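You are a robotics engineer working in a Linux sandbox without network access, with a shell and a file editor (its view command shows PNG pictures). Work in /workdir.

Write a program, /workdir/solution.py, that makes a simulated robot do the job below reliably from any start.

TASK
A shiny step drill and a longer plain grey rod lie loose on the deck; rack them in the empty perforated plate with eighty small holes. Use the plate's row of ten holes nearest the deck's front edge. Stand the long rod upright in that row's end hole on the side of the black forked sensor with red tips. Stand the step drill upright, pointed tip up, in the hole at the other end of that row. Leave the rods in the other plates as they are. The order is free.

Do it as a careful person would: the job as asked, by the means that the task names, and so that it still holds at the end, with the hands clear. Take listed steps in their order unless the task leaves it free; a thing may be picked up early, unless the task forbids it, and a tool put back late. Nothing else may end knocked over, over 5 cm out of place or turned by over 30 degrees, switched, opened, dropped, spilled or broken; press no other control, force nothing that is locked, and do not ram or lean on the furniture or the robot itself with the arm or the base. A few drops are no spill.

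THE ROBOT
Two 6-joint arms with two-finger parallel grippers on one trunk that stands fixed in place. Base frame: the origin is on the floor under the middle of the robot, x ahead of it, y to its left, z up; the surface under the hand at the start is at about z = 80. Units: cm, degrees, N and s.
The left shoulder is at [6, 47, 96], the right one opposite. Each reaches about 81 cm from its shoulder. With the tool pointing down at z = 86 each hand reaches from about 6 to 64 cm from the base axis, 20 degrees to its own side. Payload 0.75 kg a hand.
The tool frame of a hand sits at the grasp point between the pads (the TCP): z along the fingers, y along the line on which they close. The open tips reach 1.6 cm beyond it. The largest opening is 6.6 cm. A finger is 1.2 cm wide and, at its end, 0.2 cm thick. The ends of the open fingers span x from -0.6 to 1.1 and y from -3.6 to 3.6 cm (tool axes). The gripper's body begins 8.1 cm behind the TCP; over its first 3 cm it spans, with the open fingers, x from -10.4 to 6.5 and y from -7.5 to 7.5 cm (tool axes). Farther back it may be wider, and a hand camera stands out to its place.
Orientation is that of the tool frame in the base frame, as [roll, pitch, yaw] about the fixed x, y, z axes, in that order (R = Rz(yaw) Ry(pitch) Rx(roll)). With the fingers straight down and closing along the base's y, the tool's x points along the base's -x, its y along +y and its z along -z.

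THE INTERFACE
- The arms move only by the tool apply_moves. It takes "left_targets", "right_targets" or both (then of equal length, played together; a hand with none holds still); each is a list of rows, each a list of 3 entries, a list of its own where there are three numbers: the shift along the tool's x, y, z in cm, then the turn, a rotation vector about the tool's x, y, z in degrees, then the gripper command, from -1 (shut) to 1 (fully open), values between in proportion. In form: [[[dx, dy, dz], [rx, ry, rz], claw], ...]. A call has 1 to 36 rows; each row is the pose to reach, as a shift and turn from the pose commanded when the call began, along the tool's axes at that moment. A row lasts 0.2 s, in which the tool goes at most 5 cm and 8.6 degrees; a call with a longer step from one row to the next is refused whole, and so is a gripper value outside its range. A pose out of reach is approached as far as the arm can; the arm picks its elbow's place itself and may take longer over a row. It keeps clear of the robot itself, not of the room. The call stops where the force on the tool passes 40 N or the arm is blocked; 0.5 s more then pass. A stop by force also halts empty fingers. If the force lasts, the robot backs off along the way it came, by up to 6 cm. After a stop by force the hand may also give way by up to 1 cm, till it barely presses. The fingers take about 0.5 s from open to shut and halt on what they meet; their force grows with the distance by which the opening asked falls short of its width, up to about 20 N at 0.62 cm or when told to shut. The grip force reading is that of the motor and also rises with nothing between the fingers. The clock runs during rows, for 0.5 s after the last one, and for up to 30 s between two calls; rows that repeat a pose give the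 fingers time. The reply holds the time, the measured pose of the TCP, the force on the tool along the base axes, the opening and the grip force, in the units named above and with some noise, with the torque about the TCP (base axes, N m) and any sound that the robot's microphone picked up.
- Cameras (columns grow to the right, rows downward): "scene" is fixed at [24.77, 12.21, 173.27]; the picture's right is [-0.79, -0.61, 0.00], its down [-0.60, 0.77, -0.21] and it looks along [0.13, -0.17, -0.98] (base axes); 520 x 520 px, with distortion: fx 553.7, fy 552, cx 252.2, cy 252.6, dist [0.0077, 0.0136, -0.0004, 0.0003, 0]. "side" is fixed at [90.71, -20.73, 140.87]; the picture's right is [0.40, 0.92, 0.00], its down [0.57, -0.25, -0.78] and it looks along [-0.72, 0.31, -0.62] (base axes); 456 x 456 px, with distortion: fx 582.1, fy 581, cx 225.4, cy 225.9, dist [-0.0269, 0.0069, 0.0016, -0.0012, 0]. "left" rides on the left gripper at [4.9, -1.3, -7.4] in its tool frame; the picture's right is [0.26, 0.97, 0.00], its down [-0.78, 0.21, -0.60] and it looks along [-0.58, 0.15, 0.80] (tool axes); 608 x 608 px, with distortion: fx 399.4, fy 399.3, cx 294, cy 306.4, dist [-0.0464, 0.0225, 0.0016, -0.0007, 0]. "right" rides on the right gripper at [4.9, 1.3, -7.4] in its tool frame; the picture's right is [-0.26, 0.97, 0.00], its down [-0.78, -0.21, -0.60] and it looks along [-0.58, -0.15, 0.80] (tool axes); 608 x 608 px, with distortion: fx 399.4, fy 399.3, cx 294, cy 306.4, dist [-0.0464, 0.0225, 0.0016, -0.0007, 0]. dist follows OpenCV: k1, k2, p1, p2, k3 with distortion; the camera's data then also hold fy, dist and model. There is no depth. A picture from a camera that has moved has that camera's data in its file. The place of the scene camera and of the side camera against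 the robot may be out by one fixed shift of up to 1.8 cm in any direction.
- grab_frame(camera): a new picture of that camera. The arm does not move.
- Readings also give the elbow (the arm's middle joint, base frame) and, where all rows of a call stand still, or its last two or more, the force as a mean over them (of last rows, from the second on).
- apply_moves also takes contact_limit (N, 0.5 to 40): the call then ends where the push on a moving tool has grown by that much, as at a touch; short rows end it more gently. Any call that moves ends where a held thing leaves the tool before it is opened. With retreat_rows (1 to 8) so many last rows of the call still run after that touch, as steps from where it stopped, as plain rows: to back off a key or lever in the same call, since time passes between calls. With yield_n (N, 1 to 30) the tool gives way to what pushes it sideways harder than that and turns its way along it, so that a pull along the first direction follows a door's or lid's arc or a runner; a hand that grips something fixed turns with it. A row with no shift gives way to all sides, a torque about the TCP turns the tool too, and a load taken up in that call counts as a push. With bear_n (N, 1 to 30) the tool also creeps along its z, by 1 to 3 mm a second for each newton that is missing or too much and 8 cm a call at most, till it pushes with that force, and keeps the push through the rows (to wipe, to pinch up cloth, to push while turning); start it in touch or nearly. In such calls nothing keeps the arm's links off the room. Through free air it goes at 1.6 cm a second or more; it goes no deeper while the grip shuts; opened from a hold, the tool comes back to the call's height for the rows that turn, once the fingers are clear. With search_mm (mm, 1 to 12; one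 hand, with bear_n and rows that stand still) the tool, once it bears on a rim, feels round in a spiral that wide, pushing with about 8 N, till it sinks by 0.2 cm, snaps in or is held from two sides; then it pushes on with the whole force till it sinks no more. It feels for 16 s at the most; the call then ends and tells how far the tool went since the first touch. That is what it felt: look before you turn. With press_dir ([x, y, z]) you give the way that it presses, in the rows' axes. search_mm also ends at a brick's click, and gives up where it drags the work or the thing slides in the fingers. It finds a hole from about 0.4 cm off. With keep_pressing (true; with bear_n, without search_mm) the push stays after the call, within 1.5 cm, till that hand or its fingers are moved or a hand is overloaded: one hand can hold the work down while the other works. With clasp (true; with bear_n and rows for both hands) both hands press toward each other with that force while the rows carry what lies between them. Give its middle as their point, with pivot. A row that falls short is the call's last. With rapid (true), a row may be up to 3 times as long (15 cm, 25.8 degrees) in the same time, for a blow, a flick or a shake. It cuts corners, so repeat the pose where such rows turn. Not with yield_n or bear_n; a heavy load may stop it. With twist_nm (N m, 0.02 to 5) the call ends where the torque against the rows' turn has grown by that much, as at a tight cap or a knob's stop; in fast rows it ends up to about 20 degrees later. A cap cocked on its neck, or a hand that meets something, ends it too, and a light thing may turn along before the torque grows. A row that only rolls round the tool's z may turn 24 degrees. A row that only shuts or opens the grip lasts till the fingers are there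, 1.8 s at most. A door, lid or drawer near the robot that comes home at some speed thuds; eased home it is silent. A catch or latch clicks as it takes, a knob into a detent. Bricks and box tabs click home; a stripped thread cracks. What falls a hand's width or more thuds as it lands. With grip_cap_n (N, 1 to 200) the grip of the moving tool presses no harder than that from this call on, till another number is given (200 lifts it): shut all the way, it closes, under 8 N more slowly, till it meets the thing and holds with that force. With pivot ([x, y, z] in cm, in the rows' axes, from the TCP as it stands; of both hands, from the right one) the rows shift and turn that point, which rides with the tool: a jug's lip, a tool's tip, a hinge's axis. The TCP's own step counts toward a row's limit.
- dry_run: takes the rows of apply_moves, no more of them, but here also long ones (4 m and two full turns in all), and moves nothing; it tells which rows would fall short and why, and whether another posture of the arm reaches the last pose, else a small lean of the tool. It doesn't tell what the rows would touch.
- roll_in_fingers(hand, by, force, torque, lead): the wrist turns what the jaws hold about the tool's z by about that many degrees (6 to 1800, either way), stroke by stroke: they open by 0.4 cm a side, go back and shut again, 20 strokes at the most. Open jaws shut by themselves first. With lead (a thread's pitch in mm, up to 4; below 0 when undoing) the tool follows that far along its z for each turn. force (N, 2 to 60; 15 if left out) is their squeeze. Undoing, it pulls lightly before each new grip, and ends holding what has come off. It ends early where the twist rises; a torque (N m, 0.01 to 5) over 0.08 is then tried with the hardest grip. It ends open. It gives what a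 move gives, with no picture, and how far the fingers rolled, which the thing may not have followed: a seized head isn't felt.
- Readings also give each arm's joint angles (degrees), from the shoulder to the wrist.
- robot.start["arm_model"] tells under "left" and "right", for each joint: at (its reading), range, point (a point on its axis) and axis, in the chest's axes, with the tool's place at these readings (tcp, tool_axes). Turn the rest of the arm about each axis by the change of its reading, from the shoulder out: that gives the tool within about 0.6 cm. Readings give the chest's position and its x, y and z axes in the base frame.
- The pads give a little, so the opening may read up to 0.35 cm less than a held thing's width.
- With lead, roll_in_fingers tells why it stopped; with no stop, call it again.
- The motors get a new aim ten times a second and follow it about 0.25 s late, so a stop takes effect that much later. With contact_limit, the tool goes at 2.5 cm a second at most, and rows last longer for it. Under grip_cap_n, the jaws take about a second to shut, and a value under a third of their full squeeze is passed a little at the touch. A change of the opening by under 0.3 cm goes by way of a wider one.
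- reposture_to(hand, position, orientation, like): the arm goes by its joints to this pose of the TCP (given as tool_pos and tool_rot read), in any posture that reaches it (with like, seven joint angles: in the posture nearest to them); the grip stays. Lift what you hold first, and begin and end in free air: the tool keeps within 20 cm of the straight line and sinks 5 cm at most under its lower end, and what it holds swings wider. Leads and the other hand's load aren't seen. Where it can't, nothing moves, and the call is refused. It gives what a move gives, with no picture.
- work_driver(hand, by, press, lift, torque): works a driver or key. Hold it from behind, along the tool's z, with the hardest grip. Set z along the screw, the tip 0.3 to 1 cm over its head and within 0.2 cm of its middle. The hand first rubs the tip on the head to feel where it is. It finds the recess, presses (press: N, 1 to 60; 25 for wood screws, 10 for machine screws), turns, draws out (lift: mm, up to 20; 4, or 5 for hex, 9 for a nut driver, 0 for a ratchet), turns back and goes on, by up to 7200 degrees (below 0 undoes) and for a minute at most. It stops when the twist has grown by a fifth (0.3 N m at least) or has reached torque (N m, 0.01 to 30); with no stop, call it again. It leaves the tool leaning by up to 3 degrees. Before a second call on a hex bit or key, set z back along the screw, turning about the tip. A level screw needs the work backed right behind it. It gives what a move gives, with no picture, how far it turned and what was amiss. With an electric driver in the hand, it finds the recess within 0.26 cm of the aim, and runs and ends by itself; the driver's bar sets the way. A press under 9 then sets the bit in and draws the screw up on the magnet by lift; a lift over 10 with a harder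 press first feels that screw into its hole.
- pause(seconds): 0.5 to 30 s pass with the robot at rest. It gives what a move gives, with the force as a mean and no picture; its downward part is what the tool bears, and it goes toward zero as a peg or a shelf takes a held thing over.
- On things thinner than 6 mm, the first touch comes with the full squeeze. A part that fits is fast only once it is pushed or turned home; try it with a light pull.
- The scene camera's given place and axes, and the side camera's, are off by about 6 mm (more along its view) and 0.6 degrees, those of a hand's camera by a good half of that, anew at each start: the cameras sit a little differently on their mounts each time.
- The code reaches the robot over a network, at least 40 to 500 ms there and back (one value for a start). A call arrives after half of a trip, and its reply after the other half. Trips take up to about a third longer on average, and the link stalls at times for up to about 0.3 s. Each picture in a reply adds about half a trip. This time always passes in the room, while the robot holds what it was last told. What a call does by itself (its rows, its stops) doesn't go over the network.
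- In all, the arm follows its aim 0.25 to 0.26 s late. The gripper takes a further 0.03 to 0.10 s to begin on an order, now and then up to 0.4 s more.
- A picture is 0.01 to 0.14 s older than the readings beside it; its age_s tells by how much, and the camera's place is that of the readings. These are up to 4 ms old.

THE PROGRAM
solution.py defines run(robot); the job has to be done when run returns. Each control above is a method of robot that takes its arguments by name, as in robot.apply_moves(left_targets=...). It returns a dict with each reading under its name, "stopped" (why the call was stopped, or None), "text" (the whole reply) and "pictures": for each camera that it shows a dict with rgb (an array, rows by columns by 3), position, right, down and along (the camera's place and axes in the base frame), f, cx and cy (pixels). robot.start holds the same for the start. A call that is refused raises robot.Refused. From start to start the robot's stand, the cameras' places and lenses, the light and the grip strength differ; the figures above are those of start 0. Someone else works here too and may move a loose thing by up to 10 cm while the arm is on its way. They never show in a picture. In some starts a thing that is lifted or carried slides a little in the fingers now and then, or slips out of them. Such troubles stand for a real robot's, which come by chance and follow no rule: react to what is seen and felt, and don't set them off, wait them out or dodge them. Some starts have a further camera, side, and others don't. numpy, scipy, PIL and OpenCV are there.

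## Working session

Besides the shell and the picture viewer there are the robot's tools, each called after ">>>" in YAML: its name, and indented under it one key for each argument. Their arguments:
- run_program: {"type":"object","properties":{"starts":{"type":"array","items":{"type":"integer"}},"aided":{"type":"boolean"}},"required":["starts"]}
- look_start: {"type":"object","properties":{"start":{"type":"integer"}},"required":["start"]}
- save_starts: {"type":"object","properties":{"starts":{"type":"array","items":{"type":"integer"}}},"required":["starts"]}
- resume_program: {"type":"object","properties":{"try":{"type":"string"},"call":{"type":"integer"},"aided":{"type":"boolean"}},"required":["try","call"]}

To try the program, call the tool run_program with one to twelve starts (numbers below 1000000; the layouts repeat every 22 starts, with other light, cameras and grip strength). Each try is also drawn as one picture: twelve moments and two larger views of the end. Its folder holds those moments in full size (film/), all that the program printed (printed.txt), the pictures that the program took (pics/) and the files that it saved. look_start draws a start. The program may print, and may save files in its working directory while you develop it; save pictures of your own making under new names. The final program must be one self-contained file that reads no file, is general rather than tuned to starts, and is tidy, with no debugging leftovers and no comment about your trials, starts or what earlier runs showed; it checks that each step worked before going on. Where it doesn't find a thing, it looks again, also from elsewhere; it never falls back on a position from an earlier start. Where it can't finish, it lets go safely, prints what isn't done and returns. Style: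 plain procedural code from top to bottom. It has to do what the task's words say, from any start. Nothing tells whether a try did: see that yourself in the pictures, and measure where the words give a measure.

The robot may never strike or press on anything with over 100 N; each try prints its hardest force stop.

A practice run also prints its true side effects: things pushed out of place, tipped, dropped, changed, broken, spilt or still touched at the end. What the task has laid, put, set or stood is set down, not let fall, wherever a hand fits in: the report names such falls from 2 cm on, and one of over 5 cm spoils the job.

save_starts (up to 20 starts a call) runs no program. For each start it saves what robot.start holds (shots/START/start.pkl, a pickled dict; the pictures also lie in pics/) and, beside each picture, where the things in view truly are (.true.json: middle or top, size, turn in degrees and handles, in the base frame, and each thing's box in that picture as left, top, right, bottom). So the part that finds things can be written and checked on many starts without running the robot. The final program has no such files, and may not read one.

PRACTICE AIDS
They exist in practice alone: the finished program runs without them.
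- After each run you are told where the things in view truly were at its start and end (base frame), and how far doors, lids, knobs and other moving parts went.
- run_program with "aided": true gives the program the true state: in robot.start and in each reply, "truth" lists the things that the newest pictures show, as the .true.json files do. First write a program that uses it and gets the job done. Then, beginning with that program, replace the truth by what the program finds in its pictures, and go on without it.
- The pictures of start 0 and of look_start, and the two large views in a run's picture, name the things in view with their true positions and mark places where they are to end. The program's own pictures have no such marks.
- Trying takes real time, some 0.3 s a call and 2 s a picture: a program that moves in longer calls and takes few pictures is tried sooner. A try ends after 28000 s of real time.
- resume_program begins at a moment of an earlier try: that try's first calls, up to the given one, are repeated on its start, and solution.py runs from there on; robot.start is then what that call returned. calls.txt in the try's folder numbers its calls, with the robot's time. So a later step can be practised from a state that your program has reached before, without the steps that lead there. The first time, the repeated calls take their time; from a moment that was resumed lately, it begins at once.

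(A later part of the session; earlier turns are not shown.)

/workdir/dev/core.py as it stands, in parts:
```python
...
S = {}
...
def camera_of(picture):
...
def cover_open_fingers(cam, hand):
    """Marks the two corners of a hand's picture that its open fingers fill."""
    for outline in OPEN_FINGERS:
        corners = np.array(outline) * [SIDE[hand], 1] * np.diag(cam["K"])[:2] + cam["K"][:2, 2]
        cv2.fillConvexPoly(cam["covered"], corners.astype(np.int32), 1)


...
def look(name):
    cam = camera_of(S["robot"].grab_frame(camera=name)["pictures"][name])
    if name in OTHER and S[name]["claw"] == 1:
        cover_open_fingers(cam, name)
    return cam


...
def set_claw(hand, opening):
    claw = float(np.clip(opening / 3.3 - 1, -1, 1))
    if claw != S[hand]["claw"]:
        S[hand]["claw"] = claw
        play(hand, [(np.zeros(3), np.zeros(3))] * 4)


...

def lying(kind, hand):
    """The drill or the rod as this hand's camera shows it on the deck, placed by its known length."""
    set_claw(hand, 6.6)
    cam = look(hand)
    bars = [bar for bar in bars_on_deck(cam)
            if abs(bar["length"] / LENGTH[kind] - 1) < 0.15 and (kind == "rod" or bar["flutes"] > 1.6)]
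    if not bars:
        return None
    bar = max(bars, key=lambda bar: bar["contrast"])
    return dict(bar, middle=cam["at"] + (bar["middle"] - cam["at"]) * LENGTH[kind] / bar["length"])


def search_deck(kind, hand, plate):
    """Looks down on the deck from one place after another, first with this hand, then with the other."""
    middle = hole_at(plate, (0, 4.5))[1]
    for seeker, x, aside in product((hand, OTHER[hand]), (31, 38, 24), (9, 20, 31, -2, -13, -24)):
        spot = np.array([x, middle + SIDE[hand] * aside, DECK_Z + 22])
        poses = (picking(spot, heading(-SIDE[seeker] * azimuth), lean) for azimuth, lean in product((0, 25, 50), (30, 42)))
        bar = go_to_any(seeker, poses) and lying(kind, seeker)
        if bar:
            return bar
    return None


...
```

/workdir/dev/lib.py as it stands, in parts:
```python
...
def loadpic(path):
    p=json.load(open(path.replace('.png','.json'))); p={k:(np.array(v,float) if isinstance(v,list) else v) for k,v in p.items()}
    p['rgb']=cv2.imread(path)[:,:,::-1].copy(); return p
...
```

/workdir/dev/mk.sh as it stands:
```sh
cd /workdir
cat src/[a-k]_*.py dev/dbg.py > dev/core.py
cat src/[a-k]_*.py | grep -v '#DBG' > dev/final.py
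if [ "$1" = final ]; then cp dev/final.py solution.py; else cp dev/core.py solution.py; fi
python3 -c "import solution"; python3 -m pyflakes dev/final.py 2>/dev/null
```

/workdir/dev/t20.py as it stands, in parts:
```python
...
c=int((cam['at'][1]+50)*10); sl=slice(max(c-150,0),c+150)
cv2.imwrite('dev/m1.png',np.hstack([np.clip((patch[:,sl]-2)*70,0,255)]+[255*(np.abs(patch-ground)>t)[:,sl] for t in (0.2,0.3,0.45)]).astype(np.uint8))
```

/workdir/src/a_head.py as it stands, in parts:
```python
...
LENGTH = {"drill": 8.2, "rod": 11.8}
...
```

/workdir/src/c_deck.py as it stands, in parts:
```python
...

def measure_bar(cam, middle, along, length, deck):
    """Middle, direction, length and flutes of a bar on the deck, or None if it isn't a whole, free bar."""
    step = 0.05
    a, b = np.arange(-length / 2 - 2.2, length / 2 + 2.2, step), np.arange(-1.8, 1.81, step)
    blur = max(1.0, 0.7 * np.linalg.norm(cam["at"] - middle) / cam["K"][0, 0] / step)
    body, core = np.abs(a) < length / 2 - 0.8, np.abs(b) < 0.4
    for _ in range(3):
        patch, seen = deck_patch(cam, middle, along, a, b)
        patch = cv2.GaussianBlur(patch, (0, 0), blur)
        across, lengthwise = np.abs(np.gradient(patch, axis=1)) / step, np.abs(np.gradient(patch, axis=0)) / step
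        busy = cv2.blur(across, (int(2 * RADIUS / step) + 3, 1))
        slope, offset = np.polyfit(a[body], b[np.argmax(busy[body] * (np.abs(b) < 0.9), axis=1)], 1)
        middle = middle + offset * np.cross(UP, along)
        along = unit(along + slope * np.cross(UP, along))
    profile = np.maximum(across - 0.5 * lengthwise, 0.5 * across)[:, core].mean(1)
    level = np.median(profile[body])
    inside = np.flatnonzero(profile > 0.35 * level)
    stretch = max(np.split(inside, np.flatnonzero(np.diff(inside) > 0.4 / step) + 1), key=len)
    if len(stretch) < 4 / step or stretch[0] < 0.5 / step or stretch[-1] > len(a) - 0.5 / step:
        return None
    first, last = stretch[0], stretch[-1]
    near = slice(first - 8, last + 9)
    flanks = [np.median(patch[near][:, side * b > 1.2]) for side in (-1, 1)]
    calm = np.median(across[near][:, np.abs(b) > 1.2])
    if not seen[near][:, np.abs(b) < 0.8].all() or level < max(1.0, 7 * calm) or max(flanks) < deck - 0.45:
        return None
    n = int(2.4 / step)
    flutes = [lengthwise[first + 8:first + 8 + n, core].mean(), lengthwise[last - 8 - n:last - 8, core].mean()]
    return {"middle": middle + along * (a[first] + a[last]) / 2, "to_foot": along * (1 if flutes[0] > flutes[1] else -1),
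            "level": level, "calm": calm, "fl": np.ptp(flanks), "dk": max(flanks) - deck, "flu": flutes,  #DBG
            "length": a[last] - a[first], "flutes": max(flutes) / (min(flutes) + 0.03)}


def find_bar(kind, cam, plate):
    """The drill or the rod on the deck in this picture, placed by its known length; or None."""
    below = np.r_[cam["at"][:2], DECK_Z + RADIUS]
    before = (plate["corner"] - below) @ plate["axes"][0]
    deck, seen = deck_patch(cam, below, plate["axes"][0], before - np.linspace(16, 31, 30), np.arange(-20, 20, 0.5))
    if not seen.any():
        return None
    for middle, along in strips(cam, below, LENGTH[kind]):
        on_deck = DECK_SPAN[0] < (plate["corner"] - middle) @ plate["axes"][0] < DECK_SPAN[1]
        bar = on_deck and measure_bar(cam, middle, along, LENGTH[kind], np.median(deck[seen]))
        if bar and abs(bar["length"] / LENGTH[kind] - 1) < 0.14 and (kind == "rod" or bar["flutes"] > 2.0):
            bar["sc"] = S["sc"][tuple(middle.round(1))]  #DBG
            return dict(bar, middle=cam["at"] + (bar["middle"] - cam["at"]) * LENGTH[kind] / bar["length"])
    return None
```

```bash
cd /workdir; cat src/e_plate.py src/f_rod.py; cat dev/t33.py dev/t34.py
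```

```text
# ---------------------------------------------------------------- the plate

GRID = np.array([(i, j) for i in range(8) for j in range(10)])


def hole_at(plate, cells):
    """Top of the holes (row from the front, column from the right)."""
    return plate["corner"] + (np.asarray(cells, float) * PITCH) @ plate["axes"][:2]


def end_hole(plate, side):
    return hole_at(plate, (0, 9 if side == "left" else 0))


def dark_ovals(cam):
    """Rows of column, row, short and long diameter of the dark oval spots."""
    grey = cv2.GaussianBlur(cam["grey"], (0, 0), 0.6)
    found = []
    for level in (0.42, 0.56, 0.72):
        for size in (61, 15):
            ground = cv2.morphologyEx(grey, cv2.MORPH_CLOSE, np.ones((size, size), np.uint8))
            for outline in cv2.findContours((grey < level * ground).astype(np.uint8),
                                            cv2.RETR_LIST, cv2.CHAIN_APPROX_NONE)[0]:
                area = -cv2.contourArea(outline, True)
                if not 10 <= len(outline) <= 260 or area < 8 or not in_view(cam, outline, 0).all():
                    continue
                (u, v), (w, h), _ = cv2.fitEllipse(outline)
                if 0.9 < area / (np.pi * w * h / 4 + 1e-9) < 1.06 and cv2.arcLength(outline, True) < 2.0 * (w + h) + 2:
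                    same = [f for f in found if abs(f[0] - u) < 0.4 * w and abs(f[1] - v) < 0.4 * w]
                    if all(h > 1.25 * f[3] for f in same):
                        found = [f for f in found if f not in same] + [(u, v, w + 1, h + 1)]
    return np.array(found).reshape(-1, 4)


def lattices(cam, ovals):
    """Groups of ovals that lie on a square grid of the plate's pitch: (cells, pixels) of each."""
    if len(ovals) < 10:
        return []
    flat = on_level(cam, ovals[:, :2], PLATE_Z)
    size = ovals[:, 3] / cam["K"][0, 0] * ((flat - cam["at"]) @ cam["axes"][2])
    keep = (size > 0.7) & (size < 2.3)
    ovals, flat = ovals[keep], flat[keep, :2]
    groups, used = [], np.zeros(len(flat), bool)
    tree = cKDTree(flat)
    for seed in np.argsort(-ovals[:, 2]):
        d = flat - flat[seed]
        n = np.linalg.norm(d, axis=1) / PITCH[0]
        near = [k for k in np.argsort(n)[1:9] if 0.6 < n[k] < 1.5]
        if used[seed] or len(near) < 3:
            continue
        ahead, aside = (d[max(near, key=lambda k: abs(d[k, c]) / n[k])] for c in (0, 1))
        if abs(unit(ahead)[0]) < 0.85 or abs(unit(aside)[1]) < 0.85:
            continue
        cells, queue = {(0, 0): seed}, [((0, 0), ahead * np.sign(ahead[0]), aside * np.sign(aside[1]))]
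        while queue:
            (i, j), ahead, aside = queue.pop(0)
            for di, dj in ((1, 0), (-1, 0), (0, 1), (0, -1)):
                miss, k = tree.query(flat[cells[i, j]] + di * ahead + dj * aside)
                if (i + di, j + dj) not in cells and miss < 0.2 * PITCH[0] and k not in cells.values():
                    cells[i + di, j + dj] = k
                    step = flat[k] - flat[cells[i, j]]
                    queue.append(((i + di, j + dj), (ahead + step * di) / 2 if di else ahead,
                                  (aside + step * dj) / 2 if dj else aside))
        members = list(cells.values())
        if len(cells) >= 10 and np.ptp(list(cells), axis=0).min() >= 2:
            used[members] = True
            groups.append((np.array(list(cells)), ovals[members, :2]))
    return groups


def spot_pixels(cam, holes):
    """Where the dark middles of holes show; the chamfer and perspective pull them toward the camera."""
    d = holes - cam["at"]
    level = np.linalg.norm(d[:, :2], axis=1) + 1e-6
    hidden = 0.08 * level / np.maximum(-d[:, 2], 1.0)
    pull = (hidden + np.minimum(hidden, 0.08)) / 2 + 0.36 * level / (d * d).sum(1)
    return project(cam, holes - (pull / level)[:, None] * d * [1, 1, 0])


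def fit_camera(cam, holes, pixels):
    def misses(change):
        return np.r_[(spot_pixels(shifted(cam, change), holes) - pixels).ravel(), change * 0.02]
    rough = least_squares(misses, np.zeros(6), loss="soft_l1", f_scale=1.0)
    return shifted(cam, least_squares(misses, rough.x, loss="cauchy", f_scale=0.4).x)


def hole_likeness(cam, plate, cells):
    """For each cell how much darker its middle is than the ring round it (0 to 1); NaN where it can't be seen."""
    corners = np.array([(i, j) for i in (-0.5, 0, 0.5) for j in (-0.5, 0, 0.5) if i or j])
    middle = spot_pixels(cam, hole_at(plate, cells))
    around = project(cam, hole_at(plate, cells[:, None] + corners))
    rim = np.sort(sample(cam["grey"], around), axis=1)[:, 1]
    likeness = np.clip(1 - (sample(cam["grey"], middle) + 12) / (rim + 12), 0, 0.5) * 2
    seen = in_view(cam, around).all(1) & (sample(cam["covered"], around).sum(1) < 1.5)
    return np.where(seen, likeness, np.nan)


def placements(cam, plate, cells, pixels):
    """The camera's true pose for each way the 8 by 10 holes can cover a lattice, with its evidence."""
    cells = cells - np.round(cells.mean(0) - [3.5, 4.5]).astype(int)
    slide = (hole_at(plate, cells) - on_level(cam, pixels, PLATE_Z)).mean(0)
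    fitted = fit_camera(dict(cam, at=cam["at"] + slide), hole_at(plate, cells), pixels)
    wide = np.array([(i, j) for i in range(-4, 12) for j in range(-5, 15)])
    evidence = np.nan_to_num(hole_likeness(fitted, plate, wide) - 0.4).reshape(16, 20)
    return [(evidence[i:i + 8, j:j + 10].sum(),
             dict(fitted, at=fitted["at"] - hole_at(plate, (i - 4, j - 5)) + plate["corner"]))
            for i in range(9) for j in range(11)]


def located(cam, plate, doubt):
    """The camera with its pose measured against the plate, or None; doubt is that of its given place."""
    ovals = dark_ovals(cam)
    options = [(score - (np.linalg.norm(option["at"] - cam["at"]) / doubt) ** 2 / 2, option)
               for cells, pixels in sorted(lattices(cam, ovals), key=lambda g: -len(g[0]))[:3]
               for score, option in placements(cam, plate, cells, pixels)]
    if not options:
        return None
    score, best = max(options, key=lambda option: option[0])
    rival = max(s for s, option in options if np.linalg.norm(option["at"] - best["at"]) > 1.2)
    if score < 4 or score - rival < 1.0:
        return None
    holes = hole_at(plate, GRID)
    for reach in (3.0, 1.5):
        miss, k = cKDTree(ovals[:, :2]).query(spot_pixels(best, holes))
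        matched = miss < reach
        if matched.sum() < 10:
            return None
        best = fit_camera(best, holes[matched], ovals[k[matched], :2])
    best = dict(best, matched=int(matched.sum()), margin=score - rival)  #DBG
    return best


def plate_as_seen(cam, true_cam, plate):
    """The plate's pose in the base frame if the camera's given pose is believed."""
    flat = on_level(cam, project(true_cam, hole_at(plate, GRID[:30])), PLATE_Z)
    yaw = bearing(flat[9::10].mean(0) - flat[0::10].mean(0)) - 90
    seen = {"corner": np.zeros(3), "axes": turn([0, 0, yaw]).T}
    return dict(seen, corner=(flat - hole_at(seen, GRID[:30])).mean(0))


def empty_plate(cam):
    """The plate within reach whose holes are all open, as far as this picture shows them; else None."""
    model = {"corner": np.array([0, 0, PLATE_Z]), "axes": np.eye(3)}
    for cells, pixels in lattices(cam, dark_ovals(cam)):
        if len(cells) >= 28:
            options = sorted(placements(cam, model, cells, pixels), key=lambda option: -option[0])
            (score, true_cam), (rival, _) = options[:2]
            likeness = hole_likeness(true_cam, model, GRID)
            plate = plate_as_seen(cam, true_cam, model)
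            S["dbg"] = "cells %d open %d shut %d margin %.1f" % (len(cells), (likeness > 0.3).sum(), (likeness <= 0.3).sum(), score - rival)  #DBG
            if (likeness <= 0.3).sum() <= 1 and score - rival > 2.0 and plate["corner"][0] < 70:
                return plate
    return None


# ---------------------------------------------------------------- a rod seen by the hand cameras

def side_frame(cam, foot, axis):
    """Unit vectors across the rod as the camera sees it and from the rod toward the camera."""
    toward = cam["at"] - foot
    toward = unit(toward - (toward @ axis) * axis)
    return np.cross(axis, toward), toward


def edge_strength(cam, points, outward, step):
    """How much the picture changes across each point, from 0 to 1; most where it is brighter outside."""
    rise = sample(cam["grey"], project(cam, points + step * outward)) - sample(cam["grey"], project(cam, points - step * outward))
    rise = np.where(rise > 0, rise, -0.6 * rise)
    return rise / (rise + 12) * in_view(cam, project(cam, points))


def pixel_size(cam, point):
    return float((point - cam["at"]) @ cam["axes"][2] / cam["K"][0, 0])


def find_flanks(cam, foot, axis, span, reach, widths=(1.0,)):
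    """The rod's two outline edges in one picture: rays to the edge points, their sides and weights."""
    across = side_frame(cam, foot, axis)[0]
    s = np.arange(span[0], span[1], 0.1)
    centres = foot + s[:, None] * axis
    pixel = pixel_size(cam, centres.mean(0))
    step = pixel / 2
    n = int((max(reach) + RADIUS * max(widths)) / step) + 8
    u = np.arange(-n, n + 1) * step
    points = centres[:, None] + u[None, :, None] * across
    strength = {side: edge_strength(cam, points, side * across, 0.9 * pixel) for side in (-1, 1)}
    low, high = (np.linspace(-r, r, 2 * int(min(r / step, 20)) + 1) for r in reach)
    low, high, width = (g.ravel() for g in np.meshgrid(low, high, widths))
    line = low[:, None] + (high - low)[:, None] * np.linspace(0, 1, len(s))
    columns = {side: np.round((line + side * RADIUS * width[:, None]) / step).astype(int) + n for side in (-1, 1)}
    rows = np.arange(len(s))
    score = sum(np.sqrt(strength[side][rows, columns[side]].mean(1)) for side in (-1, 1))
    best = np.argmax(score - 0.04 * ((low / reach[0]) ** 2 + (high / reach[1]) ** 2))
    found, sides, weights = [], [], []
    for side in (-1, 1):
        window = columns[side][best][:, None] + np.arange(-3, 4)
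        values = strength[side][rows[:, None], window]
        peak = np.clip(values.argmax(1), 1, 5)
        a, b, c = (values[rows, peak + k] for k in (-1, 0, 1))
        offset = u[window[rows, peak]] + step * np.clip((c - a) / (2 * np.maximum(2 * b - a - c, 1e-3)), -1, 1)
        found.append(unit(centres + offset[:, None] * across - cam["at"]))
        sides.append(np.full(len(s), side))
        weights.append(np.clip((b - 0.25) / 0.45, 0, 1) * (b >= np.maximum(a, c)))
    weights = np.concatenate(weights)
    return {"cam": cam, "rays": np.concatenate(found), "sides": np.concatenate(sides), "weights": weights,
            "pixel": pixel, "clear": float(weights.mean())}


SLIDES = np.linspace(-2.0, 2.0, 201)


def flat_end(cam, end, inward, ground):
    """For each slide inward: how clearly the rim of a flat end shows there, less any edge on the shaft behind it."""
    across, toward = side_frame(cam, end, inward)
    angles = np.radians(np.arange(-54, 55, 6))[:, None]
    facing = np.sign((cam["at"] - end) @ inward)
    middles = end + (SLIDES[0] + 0.02 * np.arange(len(SLIDES) + 80))[:, None] * inward
    rims = middles[:, None] + (RADIUS - 0.02) * (np.sin(angles) * across + facing * np.cos(angles) * toward)
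    strength = edge_strength(cam, rims, -inward, 1.1 * pixel_size(cam, end)).mean(1) * (middles[:, 2] > ground)
    behind = np.lib.stride_tricks.sliding_window_view(strength[20:], 61).max(1)
    return strength[:len(SLIDES)] - 0.7 * behind


def pointed_end(cam, tip, outward):
    """For each slide outward: how much busier the picture is on the flutes behind the tip than beyond it."""
    across = side_frame(cam, tip, outward)[0]
    middles = tip + (SLIDES[0] + 0.02 * np.arange(-25, len(SLIDES) + 25))[:, None] * outward
    points = middles[:, None] + np.linspace(-0.4, 0.4, 17)[:, None] * across
    step = 1.1 * pixel_size(cam, tip)
    busy = np.maximum(edge_strength(cam, points, across, step), edge_strength(cam, points, outward, step)).mean(1)
    means = np.convolve(busy, np.ones(25) / 25, "valid")
    return 2.5 * (means[:len(SLIDES)] - means[25:25 + len(SLIDES)])


def find_ends(kind, views, foot, axis, ground):
    """The foot slid along the axis to where the views show the piece's two ends, and how clearly they do."""
    top = foot + LENGTH[kind] * axis
    cues = [flat_end(view, foot, axis, ground + 0.4) for view in views if foot[2] > ground + 0.9]
    if kind == "rod":
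        cues += [flat_end(view, top, -axis, ground)[::-1] for view in views]
    else:
        cues.append(pointed_end(views[0], top, axis))
    S["cues"] = cues  #DBG
    eased = [np.maximum.reduce([np.roll(cue, k) - 0.01 * abs(k) for k in range(-10, 11)]) for cue in cues]
    score = np.sum(eased, axis=0)
    best = np.argmax(score - 0.12 * np.abs(SLIDES))
    S["dbg"] = "end %.2f %.2f" % (SLIDES[best], score[best])  #DBG
    return foot + SLIDES[best] * axis, score[best]


def fit_axis(flanks, foot, axis, span, doubt):
    """The axis that both outline edges touch in every picture; doubt (cm) ties it to the given one."""
    a = unit(np.cross(axis, flanks[0]["cam"]["at"] - foot))
    plane = np.array([a, np.cross(axis, a)])

    def line(x):
        low = foot + x[:2] @ plane
        return low, unit(foot + span[1] * axis + x[2:4] @ plane - low)

    def misses(x):
        low, along = line(x)
        out = [x[:4] / doubt, x[4:] / 0.25]
        for f, blur in zip(flanks, x[4:]):
            beside = unit(np.cross(f["rays"], along)) @ (f["cam"]["at"] - low)
            out.append(0.7 * f["weights"] * ((beside - f["sides"] * RADIUS) / f["pixel"] - f["sides"] * blur))
        return np.concatenate(out)
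    rough = least_squares(misses, np.zeros(4 + len(flanks)))
    return line(least_squares(misses, rough.x, loss="soft_l1", f_scale=0.4).x)


def measure_rod(kind, views, foot, axis, grip, ground):
    """A held piece, from the holder's view and perhaps the watcher's, starting from a guess of it."""
    for reaches, widths in ((((0.6, 0.4), (1.1, 0.6)), np.linspace(0.88, 1.12, 9)),
                            (((0.1, 0.1), (0.15, 0.15)), (0.97, 1.0, 1.03))):
        first = 0.2 + max(ground - foot[2], 0)
        span = (first, max(first + 1.2, min((grip - foot) @ axis - 1.0, 4.2)))
        flanks = [find_flanks(view, foot, axis, span, reach, widths if view is views[0] else (1.0,))
                  for view, reach in zip(views, reaches)]
        foot, axis = fit_axis(flanks, foot, axis, span, 0.4)
        end, ends_clear = find_ends(kind, views, foot, axis, ground)
        foot = end if ends_clear > 0.5 else foot
    return {"foot": foot, "axis": axis, "free": (grip - foot) @ axis, "ends seen": ends_clear > 0.5,
            "clear": min(f["clear"] for f in flanks)}


import sys,glob,time,pickle,os; sys.path.insert(0,'dev')
from core import *
import core
from lib import loadpic
from multiprocessing import Pool
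old=dict(vars(core)); exec(open('dev/c_deck_old.py').read(),old)
def pics():
    out=[]
    for d in sorted(glob.glob('runs/0*_start*')):
        if int(d[5:8])<12: continue
        n=0
        for f in sorted(glob.glob(d+'/pics/*t.png')):
            import json; j=json.load(open(f[:-4]+'.json'))
            if j['along'][2]<-0.75 and j['position'][0]<44 and '/000_' not in f:
                im=cv2.imread(f,0)
                n+=1
                if n<=16: out.append(f)
    return out
def f(fn):
    cam=camera_of(loadpic(fn)); plate={'corner':np.array([56.4,-10,89.]),'axes':np.eye(3)}
    key='/tmp/old_'+fn.replace('/','_')
    if os.path.exists(key): ob=pickle.load(open(key,'rb'))
    else: ob=old['bars_on_deck'](cam); pickle.dump(ob,open(key,'wb'))
    r={}; cover_open_fingers(cam,fn.split('_')[-1][:-4])
    for kind in LENGTH:
        o=[b for b in ob if abs(b['length']/LENGTH[kind]-1)<0.15 and (kind=='rod' or b['flutes']>1.6)]
        o=max(o,key=lambda b:b['contrast']) if o else None
        if o: o=dict(o,middle=cam["at"] + (o["middle"] - cam["at"]) * LENGTH[kind] / o["length"])
        t=time.process_time(); r[kind]=(o,find_bar(kind,cam,plate),time.process_time()-t)
    return fn,r
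if __name__=='__main__':
    P=pics(); print(len(P))
    with Pool(2) as p: R=p.map(f,P)
    pickle.dump(R,open('/tmp/t33.pkl','wb'))
import pickle,numpy as np
np.set_printoptions(precision=2,suppress=True)
R=pickle.load(open('/tmp/t33.pkl','rb'))
LIST=[]
for kind in('drill','rod'):
    both=[(f,)+r[kind] for f,r in R if r[kind][0] and r[kind][1]]
    d=np.array([n['middle']-o['middle'] for f,o,n,t in both]); print(kind,len(both),'diff',np.abs(d).mean(0),'time',np.mean([r[kind][2] for f,r in R]))
    for k in('sc','flutes','level','calm','fl','dk','length'): print('  ',k,np.percentile([n[k] for f,o,n,t in both],[0,2,10,50,90,98,100]))
    for f,r in R:
        o,n,t=r[kind]
        if (o is None)!=(n is None) or (o and (np.linalg.norm(o['middle']-n['middle'])>0.7 or (kind=='drill' and o['to_foot']@n['to_foot']<0.99))):
            LIST.append((f,kind,o,n)); print(len(LIST)-1,f[5:].replace('/pics/',' ').replace('.png',''),'old',o and o['middle'].round(1),'new',n and (n['middle'].round(1),'L%.1f f%.1f s%.2f l%.1f'%(n['length'],n['flutes'],n['sc'],n['level'])))
pickle.dump(LIST,open('/tmp/t34.pkl','wb'))
```

```bash
cd /workdir; python3 - <<'E'
import re
p='src/h_find.py'; s=open(p).read()
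a=s.index('def lying('); b=s.index('def search_deck')
s=s[:a]+'''def lying(kind, hand, plate):
    set_claw(hand, 6.6)
    return find_bar(kind, look(hand), plate)


'''+s[b:]
s=s.replace('lying(kind, seeker)','lying(kind, seeker, plate)')
open(p,'w').write(s)
p='src/i_pick.py'; s=open(p).read()
s=s.replace('lying(kind, hand)','lying(kind, hand, plate)')
open(p,'w').write(s)
E
sh dev/mk.sh
cat > dev/t37.py <<'E'
import sys; sys.path.insert(0,'dev')
from core import *
import core
from lib import loadpic
plate={'corner':np.array([56.4,-10,89.]),'axes':np.eye(3)}
src=open('src/c_deck.py').read().replace("        return None\n    first","        print('stretch',len(stretch)*step,stretch[0]*step,(len(a)-stretch[-1])*step)\n        return None\n    first").replace("        return None\n    n =","        print('seen',seen[near][:, np.abs(b) < 0.8].all(),'level',level,'calm',calm,max(flanks)-deck)\n        return None\n    n =").replace("        if bar and abs","        print(middle,on_deck,bar and (bar['length'],bar['flutes'],bar['flu'],bar['level']))\n        if bar and abs")
exec(src,vars(core))
for fn in sys.argv[2:]:
    cam=camera_of(loadpic(fn)); cover_open_fingers(cam,fn.split('_')[-1][:-4]); print(fn,cam['at'])
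    core.find_bar(sys.argv[1],cam,plate)
E
python3 dev/t37.py drill runs/012_start1/pics/1069_right.png runs/018_start15/pics/003_right.png runs/021_start52/pics/012_right.png
```

```text
runs/012_start1/pics/1069_right.png [ 22.07 -16.91 114.3 ]
[ 35.45 -16.01  80.55] True (np.float64(6.449999999999977), np.float32(3.277819), [np.float32(0.119394526), np.float32(0.48968822)], np.float32(2.949404))
[ 46.06 -12.7   80.55] False False
[ 17.98 -34.18  80.55] False False
[ 46.22 -15.88  80.55] False False
stretch 11.200000000000001 1.4000000000000001 0.05
[30.92  2.04 80.55] True None
[ 49.17 -11.53  80.55] False False
stretch 12.600000000000001 0.0 0.05
[ 20.52 -35.22  80.55] True None
[ 20.3  -24.14  80.55] False False
[ 46.88 -18.16  80.55] False False
runs/018_start15/pics/003_right.png [ 22.01  -7.62 114.65]
[34.69 -9.01 80.55] True (np.float64(6.649999999999976), np.float32(3.290414), [np.float32(0.09848621), np.float32(0.4227728)], np.float32(2.4726837))
[48.32 -3.22 80.55] False False
[49.08 -8.21 80.55] False False
stretch 9.700000000000001 0.0 2.95
[33.9   8.75 80.55] True None
stretch 10.850000000000001 0.0 1.8
[22.42 -7.95 80.55] True None
stretch 12.600000000000001 0.0 0.05
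[ 22.86 -28.2   80.55] True None
[51.49 -2.17 80.55] False False
stretch 12.600000000000001 0.0 0.05
[29.92  8.74 80.55] True None
[ 49.73 -10.38  80.55] False False
[48.75 -5.77 80.55] False False
[ 19.69 -27.17  80.55] False False
[ 19.75 -24.71  80.55] False False
stretch 12.600000000000001 0.0 0.05
[ 22.75 -24.75  80.55] True None
runs/021_start52/pics/012_right.png [ 30.48 -14.26 111.88]
[19.64  1.25 80.55] False False
[47.54  8.66 80.55] False False
[ 19.02 -19.21  80.55] False False
stretch 12.600000000000001 0.0 0.05
[ 33.36 -28.86  80.55] True None
stretch 9.950000000000001 0.0 2.7
[ 34.58 -24.81  80.55] True None
[ 47.66 -12.71  80.55] False False
[50.85 -8.52 80.55] False False
[ 33.88 -12.77  80.55] True (np.float64(6.699999999999976), np.float32(4.46336), [np.float32(0.5615606), np.float32(0.09581566)], np.float32(1.9993429))
stretch 10.700000000000001 0.0 1.9500000000000002
[32.83 13.71 80.55] True None
seen False level 1.0073904 calm 0.0738287 0.072359085
[21.93  0.09 80.55] True None
[19.42 -3.39 80.55] False False
[47.56  1.6  80.55] False False
[47.58  4.6  80.55] False False
[19.51 -8.58 80.55] False False
[19.32 -5.69 80.55] False False
[16.8   2.64 80.55] False False
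[ 16.3  -19.27  80.55] False False
stretch 12.600000000000001 0.0 0.05
[33.73  9.84 80.55] True None
[47.64 -9.86 80.55] False False
stretch 12.600000000000001 0.0 0.05
[ 21.39 -17.48  80.55] True None
seen False level 0.41145563 calm 0.07383108 -0.036944866
[34.26  7.76 80.55] True None
[51.89  7.1  80.55] False False
stretch 12.600000000000001 0.0 0.05
[ 21.58 -12.18  80.55] True None
[ 19.23 -12.87  80.55] False False
[ 16.43 -16.22  80.55] False False
stretch 12.600000000000001 0.0 0.05
[21.72 -6.26 80.55] True None
stretch 12.600000000000001 0.0 0.05
[44.93  9.61 80.55] True None
[47.57 -7.06 80.55] False False
seen False level 0.5656141 calm 0.07205486 -0.06847477
[34.68  5.02 80.55] True None
stretch 12.600000000000001 0.0 0.05
[21.83 -3.6  80.55] True None
```

```bash
cd /workdir; cat > dev/t38.py <<'E'
import sys; sys.path.insert(0,'dev')
from core import *
import core
from lib import loadpic
import matplotlib; matplotlib.use('Agg'); import matplotlib.pyplot as plt
plate={'corner':np.array([56.4,-10,89.]),'axes':np.eye(3)}
src=open('src/c_deck.py').read().replace("    inside = np","    S['pp']=(patch,across[:,core].mean(1),lengthwise[:,core].mean(1),profile,level,a)\n    inside = np").replace("        if bar and abs","        if bar: S['keep']=S['pp']\n        if bar and abs")
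exec(src,vars(core))
fs=sys.argv[2:]; fig,ax=plt.subplots(2,len(fs),figsize=(4*len(fs),4.5),squeeze=False)
for i,fn in enumerate(fs):
    cam=camera_of(loadpic(fn)); cover_open_fingers(cam,fn.split('_')[-1][:-4])
    core.find_bar(sys.argv[1],cam,plate)
    patch,ac,le,pr,level,a=S['keep']
    ax[0,i].imshow(patch.T,cmap='gray',extent=(a[0],a[-1],-1.8,1.8)); ax[1,i].plot(a,ac,a,le,a,pr); ax[1,i].axhline(0.35*level); ax[1,i].set_xlim(a[0],a[-1])
plt.tight_layout(); plt.savefig('dev/m1.png',dpi=75)
E
python3 dev/t38.py drill runs/012_start1/pics/1069_right.png runs/018_start15/pics/003_right.png runs/021_start52/pics/012_right.png 2>&1 | tail -3
```

```text
    import matplotlib; matplotlib.use('Agg'); import matplotlib.pyplot as plt
    ^^^^^^^^^^^^^^^^^
ModuleNotFoundError: No module named 'matplotlib'
```

View /workdir/dev/m1.png

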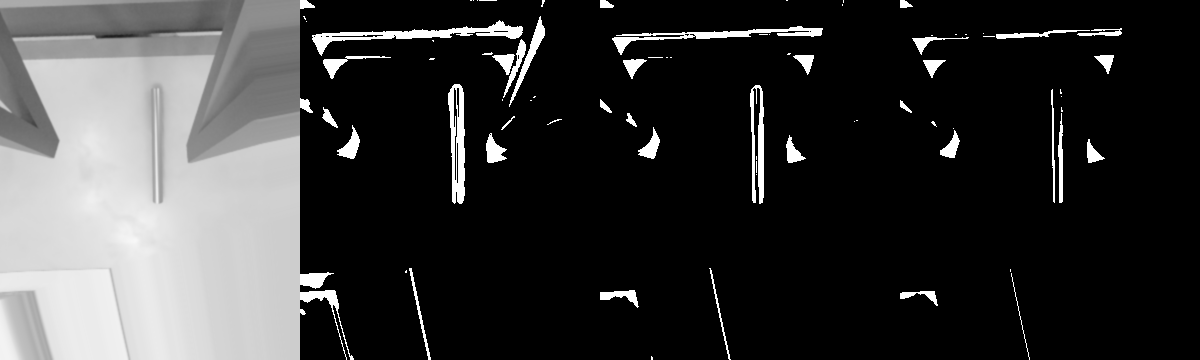

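```bash
cd /workdir; python3 - <<'E'
s=open('dev/t38.py').read()
s=s.replace("import matplotlib; matplotlib.use('Agg'); import matplotlib.pyplot as plt\n","")
s=s[:s.index('fs=sys.argv')]+'''out=[]
for fn in sys.argv[2:]:
    cam=camera_of(loadpic(fn)); cover_open_fingers(cam,fn.split('_')[-1][:-4])
    core.find_bar(sys.argv[1],cam,plate)
    patch,ac,le,pr,level,a=S['keep']
    im=np.clip(np.exp(patch.T)-10,0,255).astype(np.uint8); im=cv2.cvtColor(cv2.resize(im,None,fx=1.6,fy=1.6),cv2.COLOR_GRAY2BGR)
    g=np.full((160,im.shape[1],3),255,np.uint8)
    for v,c in((ac,(255,0,0)),(le,(0,160,0)),(pr,(0,0,255)),(np.full(len(a),0.35*level),(0,0,0))):
        cv2.polylines(g,[np.c_[np.arange(len(a))*1.6,158-v/level*80].astype(np.int32)],False,c,1)
    out.append(np.vstack([im,g]))
cv2.imwrite('dev/m1.png',np.hstack(out))
'''
open('dev/t38.py','w').write(s)
E
python3 dev/t38.py drill runs/012_start1/pics/1069_right.png runs/018_start15/pics/003_right.png runs/021_start52/pics/012_right.png 2>&1 | tail -3
```

```text
(no output)
```

View /workdir/dev/m1.png

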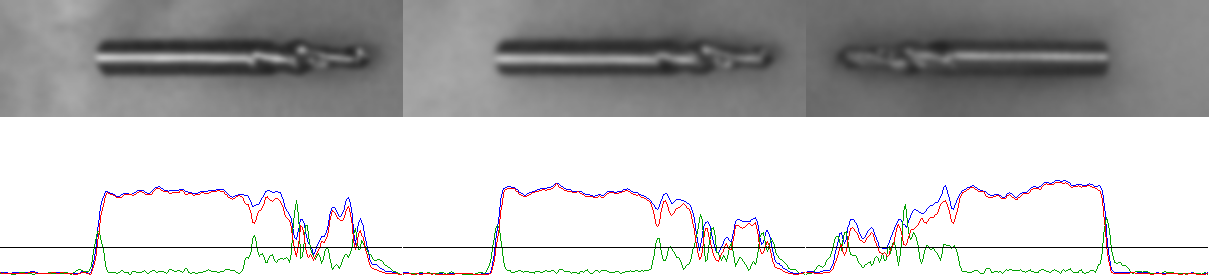

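```bash
cd /workdir; python3 - <<'E'
p='src/c_deck.py'; s=open(p).read()
s=s.replace('def measure_bar(cam, middle, along, length, deck):','def measure_bar(kind, cam, middle, along, deck):')
s=s.replace('''    step = 0.05
    a, b = np.arange(-length''','''    step, length = 0.05, LENGTH[kind]
    a, b = np.arange(-length''')
s=s.replace('''    inside = np.flatnonzero(profile > 0.35 * level)
    stretch = max(np.split(inside, np.flatnonzero(np.diff(inside) > 0.4 / step) + 1), key=len)''','''    part, dip = (0.28, 1.0) if kind == "drill" else (0.35, 0.4)
    inside = np.flatnonzero(profile > part * level)
    stretch = max(np.split(inside, np.flatnonzero(np.diff(inside) > dip / step) + 1), key=len)''')
s=s.replace('level < max(1.0, 7 * calm)','level < max(1.3, 7 * calm)')
s=s.replace('measure_bar(cam, middle, along, LENGTH[kind], np.median','measure_bar(kind, cam, middle, along, np.median')
open(p,'w').write(s)
E
sh dev/mk.sh; time python3 dev/t33.py; python3 dev/t34.py | head -70
```

```text
389
drill 139 diff [0.04 0.04 0.16] time 0.2721708514421599
   sc [0.22 0.23 0.26 0.31 0.35 0.38 0.39]
   flutes [ 2.35  2.41  4.09  6.59  9.31 11.11 13.34]
   level [1.78 2.11 2.24 2.54 2.79 2.94 3.17]
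   calm [0.03 0.04 0.05 0.08 0.1  0.11 0.12]
   fl [0.   0.01 0.02 0.09 0.14 0.18 0.27]
   dk [-0.18 -0.06 -0.02  0.05  0.12  0.18  0.28]
   length [7.65 7.85 8.05 8.25 8.55 8.75 8.95]
0 013_start0 125_left old [32.1 21.1 82.5] new None
1 013_start0 127_left old [31.5 20.5 79.7] new None
2 013_start1 147_left old [ 30.3 -15.8  81. ] new None
3 014_start1 044_left old [ 30.2 -19.5  82.5] new None
4 017_start10 103_left old [36.1 19.2 80.2] new None
5 017_start8 125_left old [ 29.  -21.4  78.5] new None
6 017_start8 152_left old [ 29.  -21.1  78.7] new None
7 018_start15 077_left old [27.6 -9.9 79.3] new None
8 018_start17 114_left old [ 27.5 -13.4  79.5] new None
9 018_start8 100_left old [ 25.5 -21.2  80.5] new None
10 021_start20 096_left old [20.1 -8.9 78. ] new None
11 021_start60 136_left old None new (array([35.2, -9.5, 81.1]), 'L8.4 f2.6 s0.23 l3.3')
rod 134 diff [0.13 0.13 0.17] time 0.2671351215167096
   sc [0.17 0.22 0.23 0.27 0.37 0.38 0.41]
   flutes [0.75 0.79 0.85 1.04 1.24 1.36 1.5 ]
   level [1.84 2.12 2.38 2.64 2.97 3.28 3.92]
   calm [0.07 0.07 0.08 0.11 0.12 0.13 0.15]
   fl [0.   0.01 0.03 0.09 0.15 0.23 0.4 ]
   dk [-0.21 -0.17 -0.11 -0.05  0.03  0.06  0.09]
   length [11.   11.33 11.55 11.8  12.19 12.45 12.65]
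12 012_start0 003_right old [32.4  7.5 79.7] new None
13 012_start2 009_right old [22.9  1.2 78.8] new None
14 013_start0 003_right old [32.4  7.5 79.7] new None
15 013_start4 003_right old [32.3 -0.3 81.4] new None
16 013_start4 131_right old [32.5 -0.3 81.5] new None
17 013_start6 092_left old None new (array([22.6,  9.8, 79.9]), 'L11.4 f3.2 s0.16 l3.1')
18 014_start1 069_right old [30.2 -9.3 81.8] new None
19 017_start10 041_right old None new (array([ 38.8, -24.7,  81.1]), 'L12.2 f11.0 s0.15 l2.6')
20 017_start10 101_left old [30.7  2.3 79.7] new None
21 017_start11 017_right old None new (array([ 34.5, -12.3,  82.5]), 'L13.1 f12.6 s0.28 l3.1')
22 017_start7 024_right old [31.8 -1.2 80.3] new None
23 017_start7 039_right old None new (array([ 34. , -17.2,  80.3]), 'L11.7 f6.0 s0.21 l2.9')
24 017_start7 130_left old [31.8  0.8 80.7] new None
25 017_start7 144_left old None new (array([36.6, -2. , 77.6]), 'L10.3 f3.0 s0.16 l2.0')
26 017_start8 135_left old None new (array([26. , -1.9, 80.6]), 'L11.9 f2.0 s0.31 l1.9')
27 017_start8 161_left old None new (array([26.1, -1. , 80.9]), 'L12.1 f2.6 s0.29 l1.9')
28 018_start16 085_left old [31.6  1.2 81.1] new None
29 018_start16 098_left old None new (array([36.2, -4.4, 78.4]), 'L10.6 f4.8 s0.16 l1.9')
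30 021_start14 034_right old None new (array([ 40. , -17.6,  81.6]), 'L12.5 f13.7 s0.15 l3.1')
31 021_start19 110_left old None new (array([25.2, -3.7, 80.3]), 'L11.7 f1.0 s0.34 l2.9')
32 021_start19 116_left old None new (array([25.5, -3.4, 80.1]), 'L11.6 f1.2 s0.28 l2.6')
33 021_start19 123_left old None new (array([25.8, -3.4, 80.1]), 'L11.5 f1.6 s0.31 l2.8')
34 021_start20 090_left old None new (array([27.6,  9.8, 80.9]), 'L12.2 f1.1 s0.29 l3.4')
35 021_start37 083_left old [17.3 -6.  75.3] new (array([30.7,  9.2, 80.8]), 'L11.9 f1.0 s0.26 l2.1')
real	1m57.503s
user	3m32.371s
sys	0m9.694s
```

```bash
cd /workdir; cut -c1-210 runs/021_start60/notes.txt | awk '$1>70' | grep -v "  foot" | head -60; cat dev/t28.py
```

```text
 71 104.7 pick look 11 (([31.38, -0.58, 80.83]), -5, 'L11.9 f1.3')
 73 106.5 pick look 4 None
 76 109.8 pick look 20 (([29.98, -9.03, 80.29]), 3, 'L11.7 f0.9')
 79 113.5 pick look 11 (([29.79, -9.38, 80.91]), 5, 'L12.0 f0.9')
 81 115.2 pick look 4 (([29.27, -9.46, 80.84]), 2, 'L12.0 f1.1')
 84 119.6 touch 1.80 | [29.42, -9.43, 83.49] F[ 1 -1 -1] gap 3.61 q[ 77 60 40 -31 77 -95]
 85 121.5 touch 1.93 | [29.33, -9.55, 83.62] F[-3 10 0] gap 3.61 q[ 77 60 39 -30 77 -95]
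 86 123.2 shut | [29.4, -9.52, 83.64] F[ 2 -9 1] gap 0.0 q[ 77 60 39 -30 77 -95]
 88 127.7 lifted | [29.38, -9.38, 93.7] F[ 0 1 -4] gap 3.61 q[ 77 62 16 -30 96 -106]
 92 132.9 rod az -11 bar (([30.22, -9.06, 80.67]), 4)
 95 136.5 pick look 11 (([29.77, -9.37, 81. ]), 5, 'L12.0 f1.0')
 97 138.2 pick look 4 (([29.28, -9.5 , 80.96]), 2, 'L12.1 f1.2')
101 146.6 touch 0.37 | [29.53, -9.85, 82.18] F[ 4 -21 2] gap 3.72 q[ 77 60 42 -31 73 -93]
102 148.2 shut | [29.54, -9.85, 82.17] F[ 4 -20 2] gap 1.01 q[ 77 60 42 -31 73 -93]
103 151.1 lifted | [29.54, -9.59, 90.93] F[ -1 6 -10] gap 1.01 q[ 77 59 28 -30 88 -102]
104 151.1 hold [4.22 0.17 3.18] [-0.93 -0. -0.36] free 4.50 clear 1.00 end 0.00 1.18
105 152.6 STOP stopped in row 3 (left hand): the force on the tool passed its limit at 40 N (the readings are from after the stop); the commanded pose is now the mea | [29.8, -9.21, 91.27] F[-7 32 -6] gap 1.01 
105 152.6 staged | [29.8, -9.21, 91.27] F[-7 32 -6] gap 1.01 q[ 77 56 32 -31 86 -94]
108 159.8 STOP stopped in row 4 (left hand): the force on the tool passed its limit at 40 N (the readings are from after the stop); the commanded pose is now the mea | [31.2, -8.31, 89.7] F[-4 20 -2] gap 1.01 q
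108 159.8 hover | [31.2, -8.31, 89.7] F[-4 20 -2] gap 1.01 q[ 76 55 39 -33 81 -79]
110 159.8 foot [-19.49 -7.69 0.31] lean [-47.5 -29.8] free 4.45 clear 0.00 end 0.00 0.00 nNone/64 m-1/7 elbow 39
113 161.6 foot [-21.44 -8.47 0.35] lean [-47.5 -29.6] free 4.46 clear 0.00 end 0.00 0.00 nNone/63 m-1/12 elbow 39
116 163.5 foot [-23.2 -7.2 -0.92] lean [-47.5 -29.5] free 4.45 clear 0.00 end 0.00 0.00 nNone/65 m-1/12 elbow 49
119 165.3 foot [-24.94 -8.35 0.07] lean [-47.4 -29.4] free 4.43 clear 0.00 end 0.00 0.00 nNone/65 m-1/12 elbow 47
122 174.2 hover | [49.84, -1.76, 97.68] F[ 9 -17 -4] gap 1.01 q[ 59 39 65 -60 46 80]
124 174.2 foot [-6.17 -0.13 2.89] lean [18.6 6.5] free 4.09 clear 0.81 end 0.00 2.31 n62/63 m1/7 elbow 65
127 178.3 foot [0.37 0.06 4.95] lean [0.1 0.9] free 4.34 clear 0.57 end 0.00 2.17 nNone/63 m-1/13 elbow 57
130 182.0 foot [0.01 0.24 1.4 ] lean [6.6 0.3] free 4.11 clear 0.66 end -0.02 2.81 n35/66 m5/13 elbow 56
133 185.8 foot [-0.13 0.1 1.04] lean [4.7 0.4] free 4.21 clear 0.63 end 0.00 2.80 n23/63 m7/12 elbow 58
136 189.4 foot [-0.01 -0.03 0.89] lean [4.6 0.6] free 4.22 clear 0.68 end 0.00 1.11 n22/63 m7/12 elbow 57
139 192.0 foot [ 0.03 0.12 -0.29] lean [ 3.9 -0.5] free 4.16 clear 0.70 end 0.00 1.26 n10/63 m5/12 elbow 57
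142 194.2 foot [-0.06 0.03 -0.74] lean [5.3 0.6] free 4.05 clear 0.73 end 0.00 1.04 nNone/63 m-1/12 elbow 57
145 196.5 foot [-0.07 -0.06 -1.25] lean [5.1 0.8] free 4.06 clear 0.64 end 0.00 1.00 nNone/63 m-1/12 elbow 57
145 196.5 sink [ 0.28 -0.06 2.79] depth 1.25 | [54.16, -3.63, 93.53] F[ 0 -1 3] gap 1.03 q[ 58 52 57 -85 46 96]
148 198.8 foot [-0.03 0.01 -1.71] lean [1.9 0.7] free 4.21 clear 0.73 end 0.00 0.62 nNone/62 m-1/12 elbow 58
148 198.8 sink [0.12 0.03 2.5 ] depth 1.71 | [54.09, -3.49, 93.19] F[ 5 -8 3] gap 1.01 q[ 58 52 58 -87 46 98]
151 201.0 foot [-0.03 -0.01 -2.32] lean [1.3 0.8] free 4.29 clear 0.49 end -0.08 0.75 nNone/64 m-1/12 elbow 58
151 201.0 sink [0.08 0.03 1.97] depth 2.32 | [54.01, -3.51, 92.65] F[ 4 -4 4] gap 1.01 q[ 58 53 58 -87 46 99]
154 203.1 foot [-0.09 -0.06 -2.62] lean [-0.5 0.2] free 4.26 clear 0.44 end 0.02 1.18 nNone/64 m-1/11 elbow 59
154 203.1 sink [-0.14 -0.02 1.64] depth 2.62 | [53.87, -3.49, 92.3] F[ 4 -6 3] gap 1.01 q[ 58 53 59 -88 46 99]
159 209.8 stands [0.78 0.96]
import sys; sys.path.insert(0,'dev')
from core import *
from lib import load
from multiprocessing import Pool
st=load(int(sys.argv[1])); read_arm_models(st); kind=sys.argv[2]; hand='right' if kind=='drill' else 'left'
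plate=empty_plate(camera_of(st['pictures']['scene'])); y0=hole_at(plate,(0,4.5))[1]
offset = LENGTH[kind] / 2 - FOOT_TO_GRIP[kind]
def cls(a):
    x,y,h=a; m=np.array([x,y,80.55]); v=heading(h)
    if max(m[0]+LENGTH[kind]/2*abs(v[0])-44.5, 19.5-(m[0]-LENGTH[kind]/2*abs(v[0])))>0: return ' '
    ends=[v] if kind=='drill' else [v,-v]
    if any(can_pick(hand,plate,m+offset*e,e,PICK_LEAN) for e in ends): return '.'
    for mover,lean,sign in product((hand,OTHER[hand]),(18,30),(1,-1)):
        if can_pick(mover,plate,m,sign*v,lean): return 'o' if mover==hand else 'O'
    return '#'
H=range(-180,180,30) if kind=='drill' else range(-90,90,15)
print(list(H))
with Pool(8) as P:
  for x in (42,40,37,33,29,25,22):
    ys=[y0+d for d in (25,18,10,0,-10,-18,-25)]
    r=P.map(cls,[(x,y,h) for y in ys for h in H])
    print(x,'|'.join(''.join(r[i*12:i*12+12]) for i in range(7)))
print(np.round(ys))
```

```bash
cd /workdir; grep -h " touch " runs/01[78]_*/notes.txt runs/021_*/notes.txt | sed 's/.*touch \([-0-9.]*\) | \[\([^]]*\)\].*q\[\(.*\)\]/\1 \2 \3/' | tr -d ',' | awk '{print $7, $1, $3}' | sort -n | awk '{printf "%s:%s(y%d) ", $1,$2,$3} END{print ""}'; grep -c STOP runs/01[78]_*/notes.txt runs/021_*/notes.txt | grep -v ":0"; grep -h STOP runs/01[78]_*/notes.txt runs/021_*/notes.txt | cut -c1-100,170-260
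```

```text
39:1.93(y-9) 40:-0.44(y0) 40:1.80(y-9) 42:0.37(y-9) 69:0.16(y0) 79:-0.27(y-1) 81:-0.09(y-1) 82:-0.96(y1) 83:-0.92(y2) 83:-0.94(y1) 83:-0.94(y1) 84:-0.35(y2) 84:-0.86(y2) 84:-0.95(y2) 84:-0.95(y2) 84:0.19(y0) 85:-0.31(y2) 85:-0.33(y2) 85:-0.33(y2) 85:-0.34(y2) 85:-0.38(y2) 85:-0.93(y2) 86:-0.34(y2) 86:-0.35(y2) 86:-0.35(y2) 94:-0.07(y5) 95:0.27(y4) 95:0.68(y5) 96:-0.24(y4) 96:-1.01(y5) 98:-0.78(y5) 100:0.49(y-7) 101:0.15(y-7) 104:-0.38(y-7) 104:0.24(y-8) 105:-0.72(y-7) 106:0.17(y-9) 107:-0.19(y9) 108:-0.11(y-15) 108:-1.00(y13) 109:-0.14(y-11) 109:0.27(y9) 109:0.48(y10) 112:-0.27(y11) 113:0.20(y-12) 114:-0.04(y-12) 114:-0.45(y9) 114:-0.64(y-12) 114:0.04(y-12) 116:-0.48(y-12) 117:-0.52(y-13) 118:0.15(y-17) 118:0.70(y-13) 124:-0.15(y-16) 125:0.32(y-17) 126:-0.15(y-18) 126:-0.30(y-18) 127:0.46(y-16) 127:1.07(y-18) 127:1.09(y-18) 128:-0.25(y-18) 130:0.43(y-18) 139:0.37(y-26) 
runs/017_start7/notes.txt:1
runs/018_start17/notes.txt:1
runs/021_start21/notes.txt:1
runs/021_start60/notes.txt:2
 14  24.6 STOP stopped in row 9 (right hand): the held thing left the tool; the commanded pose is no124 -39 38 -100]
 21  35.2 STOP stopped in row 11 (right hand): the held thing left the tool; the commanded pose is n 99 -34 48 -105]
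 19  33.0 STOP stopped in row 10 (right hand): the held thing left the tool; the commanded pose is n3 112 -37 48 -93]
105 152.6 STOP stopped in row 3 (left hand): the force on the tool passed its limit at 40 N (the rea29.8, -9.21, 91.27] F[-7 32 -6] gap 1.01 q[ 77 56 32 -31 86 -94]
108 159.8 STOP stopped in row 4 (left hand): the force on the tool passed its limit at 40 N (the rea31.2, -8.31, 89.7] F[-4 20 -2] gap 1.01 q[ 76 55 39 -33 81 -79]
```

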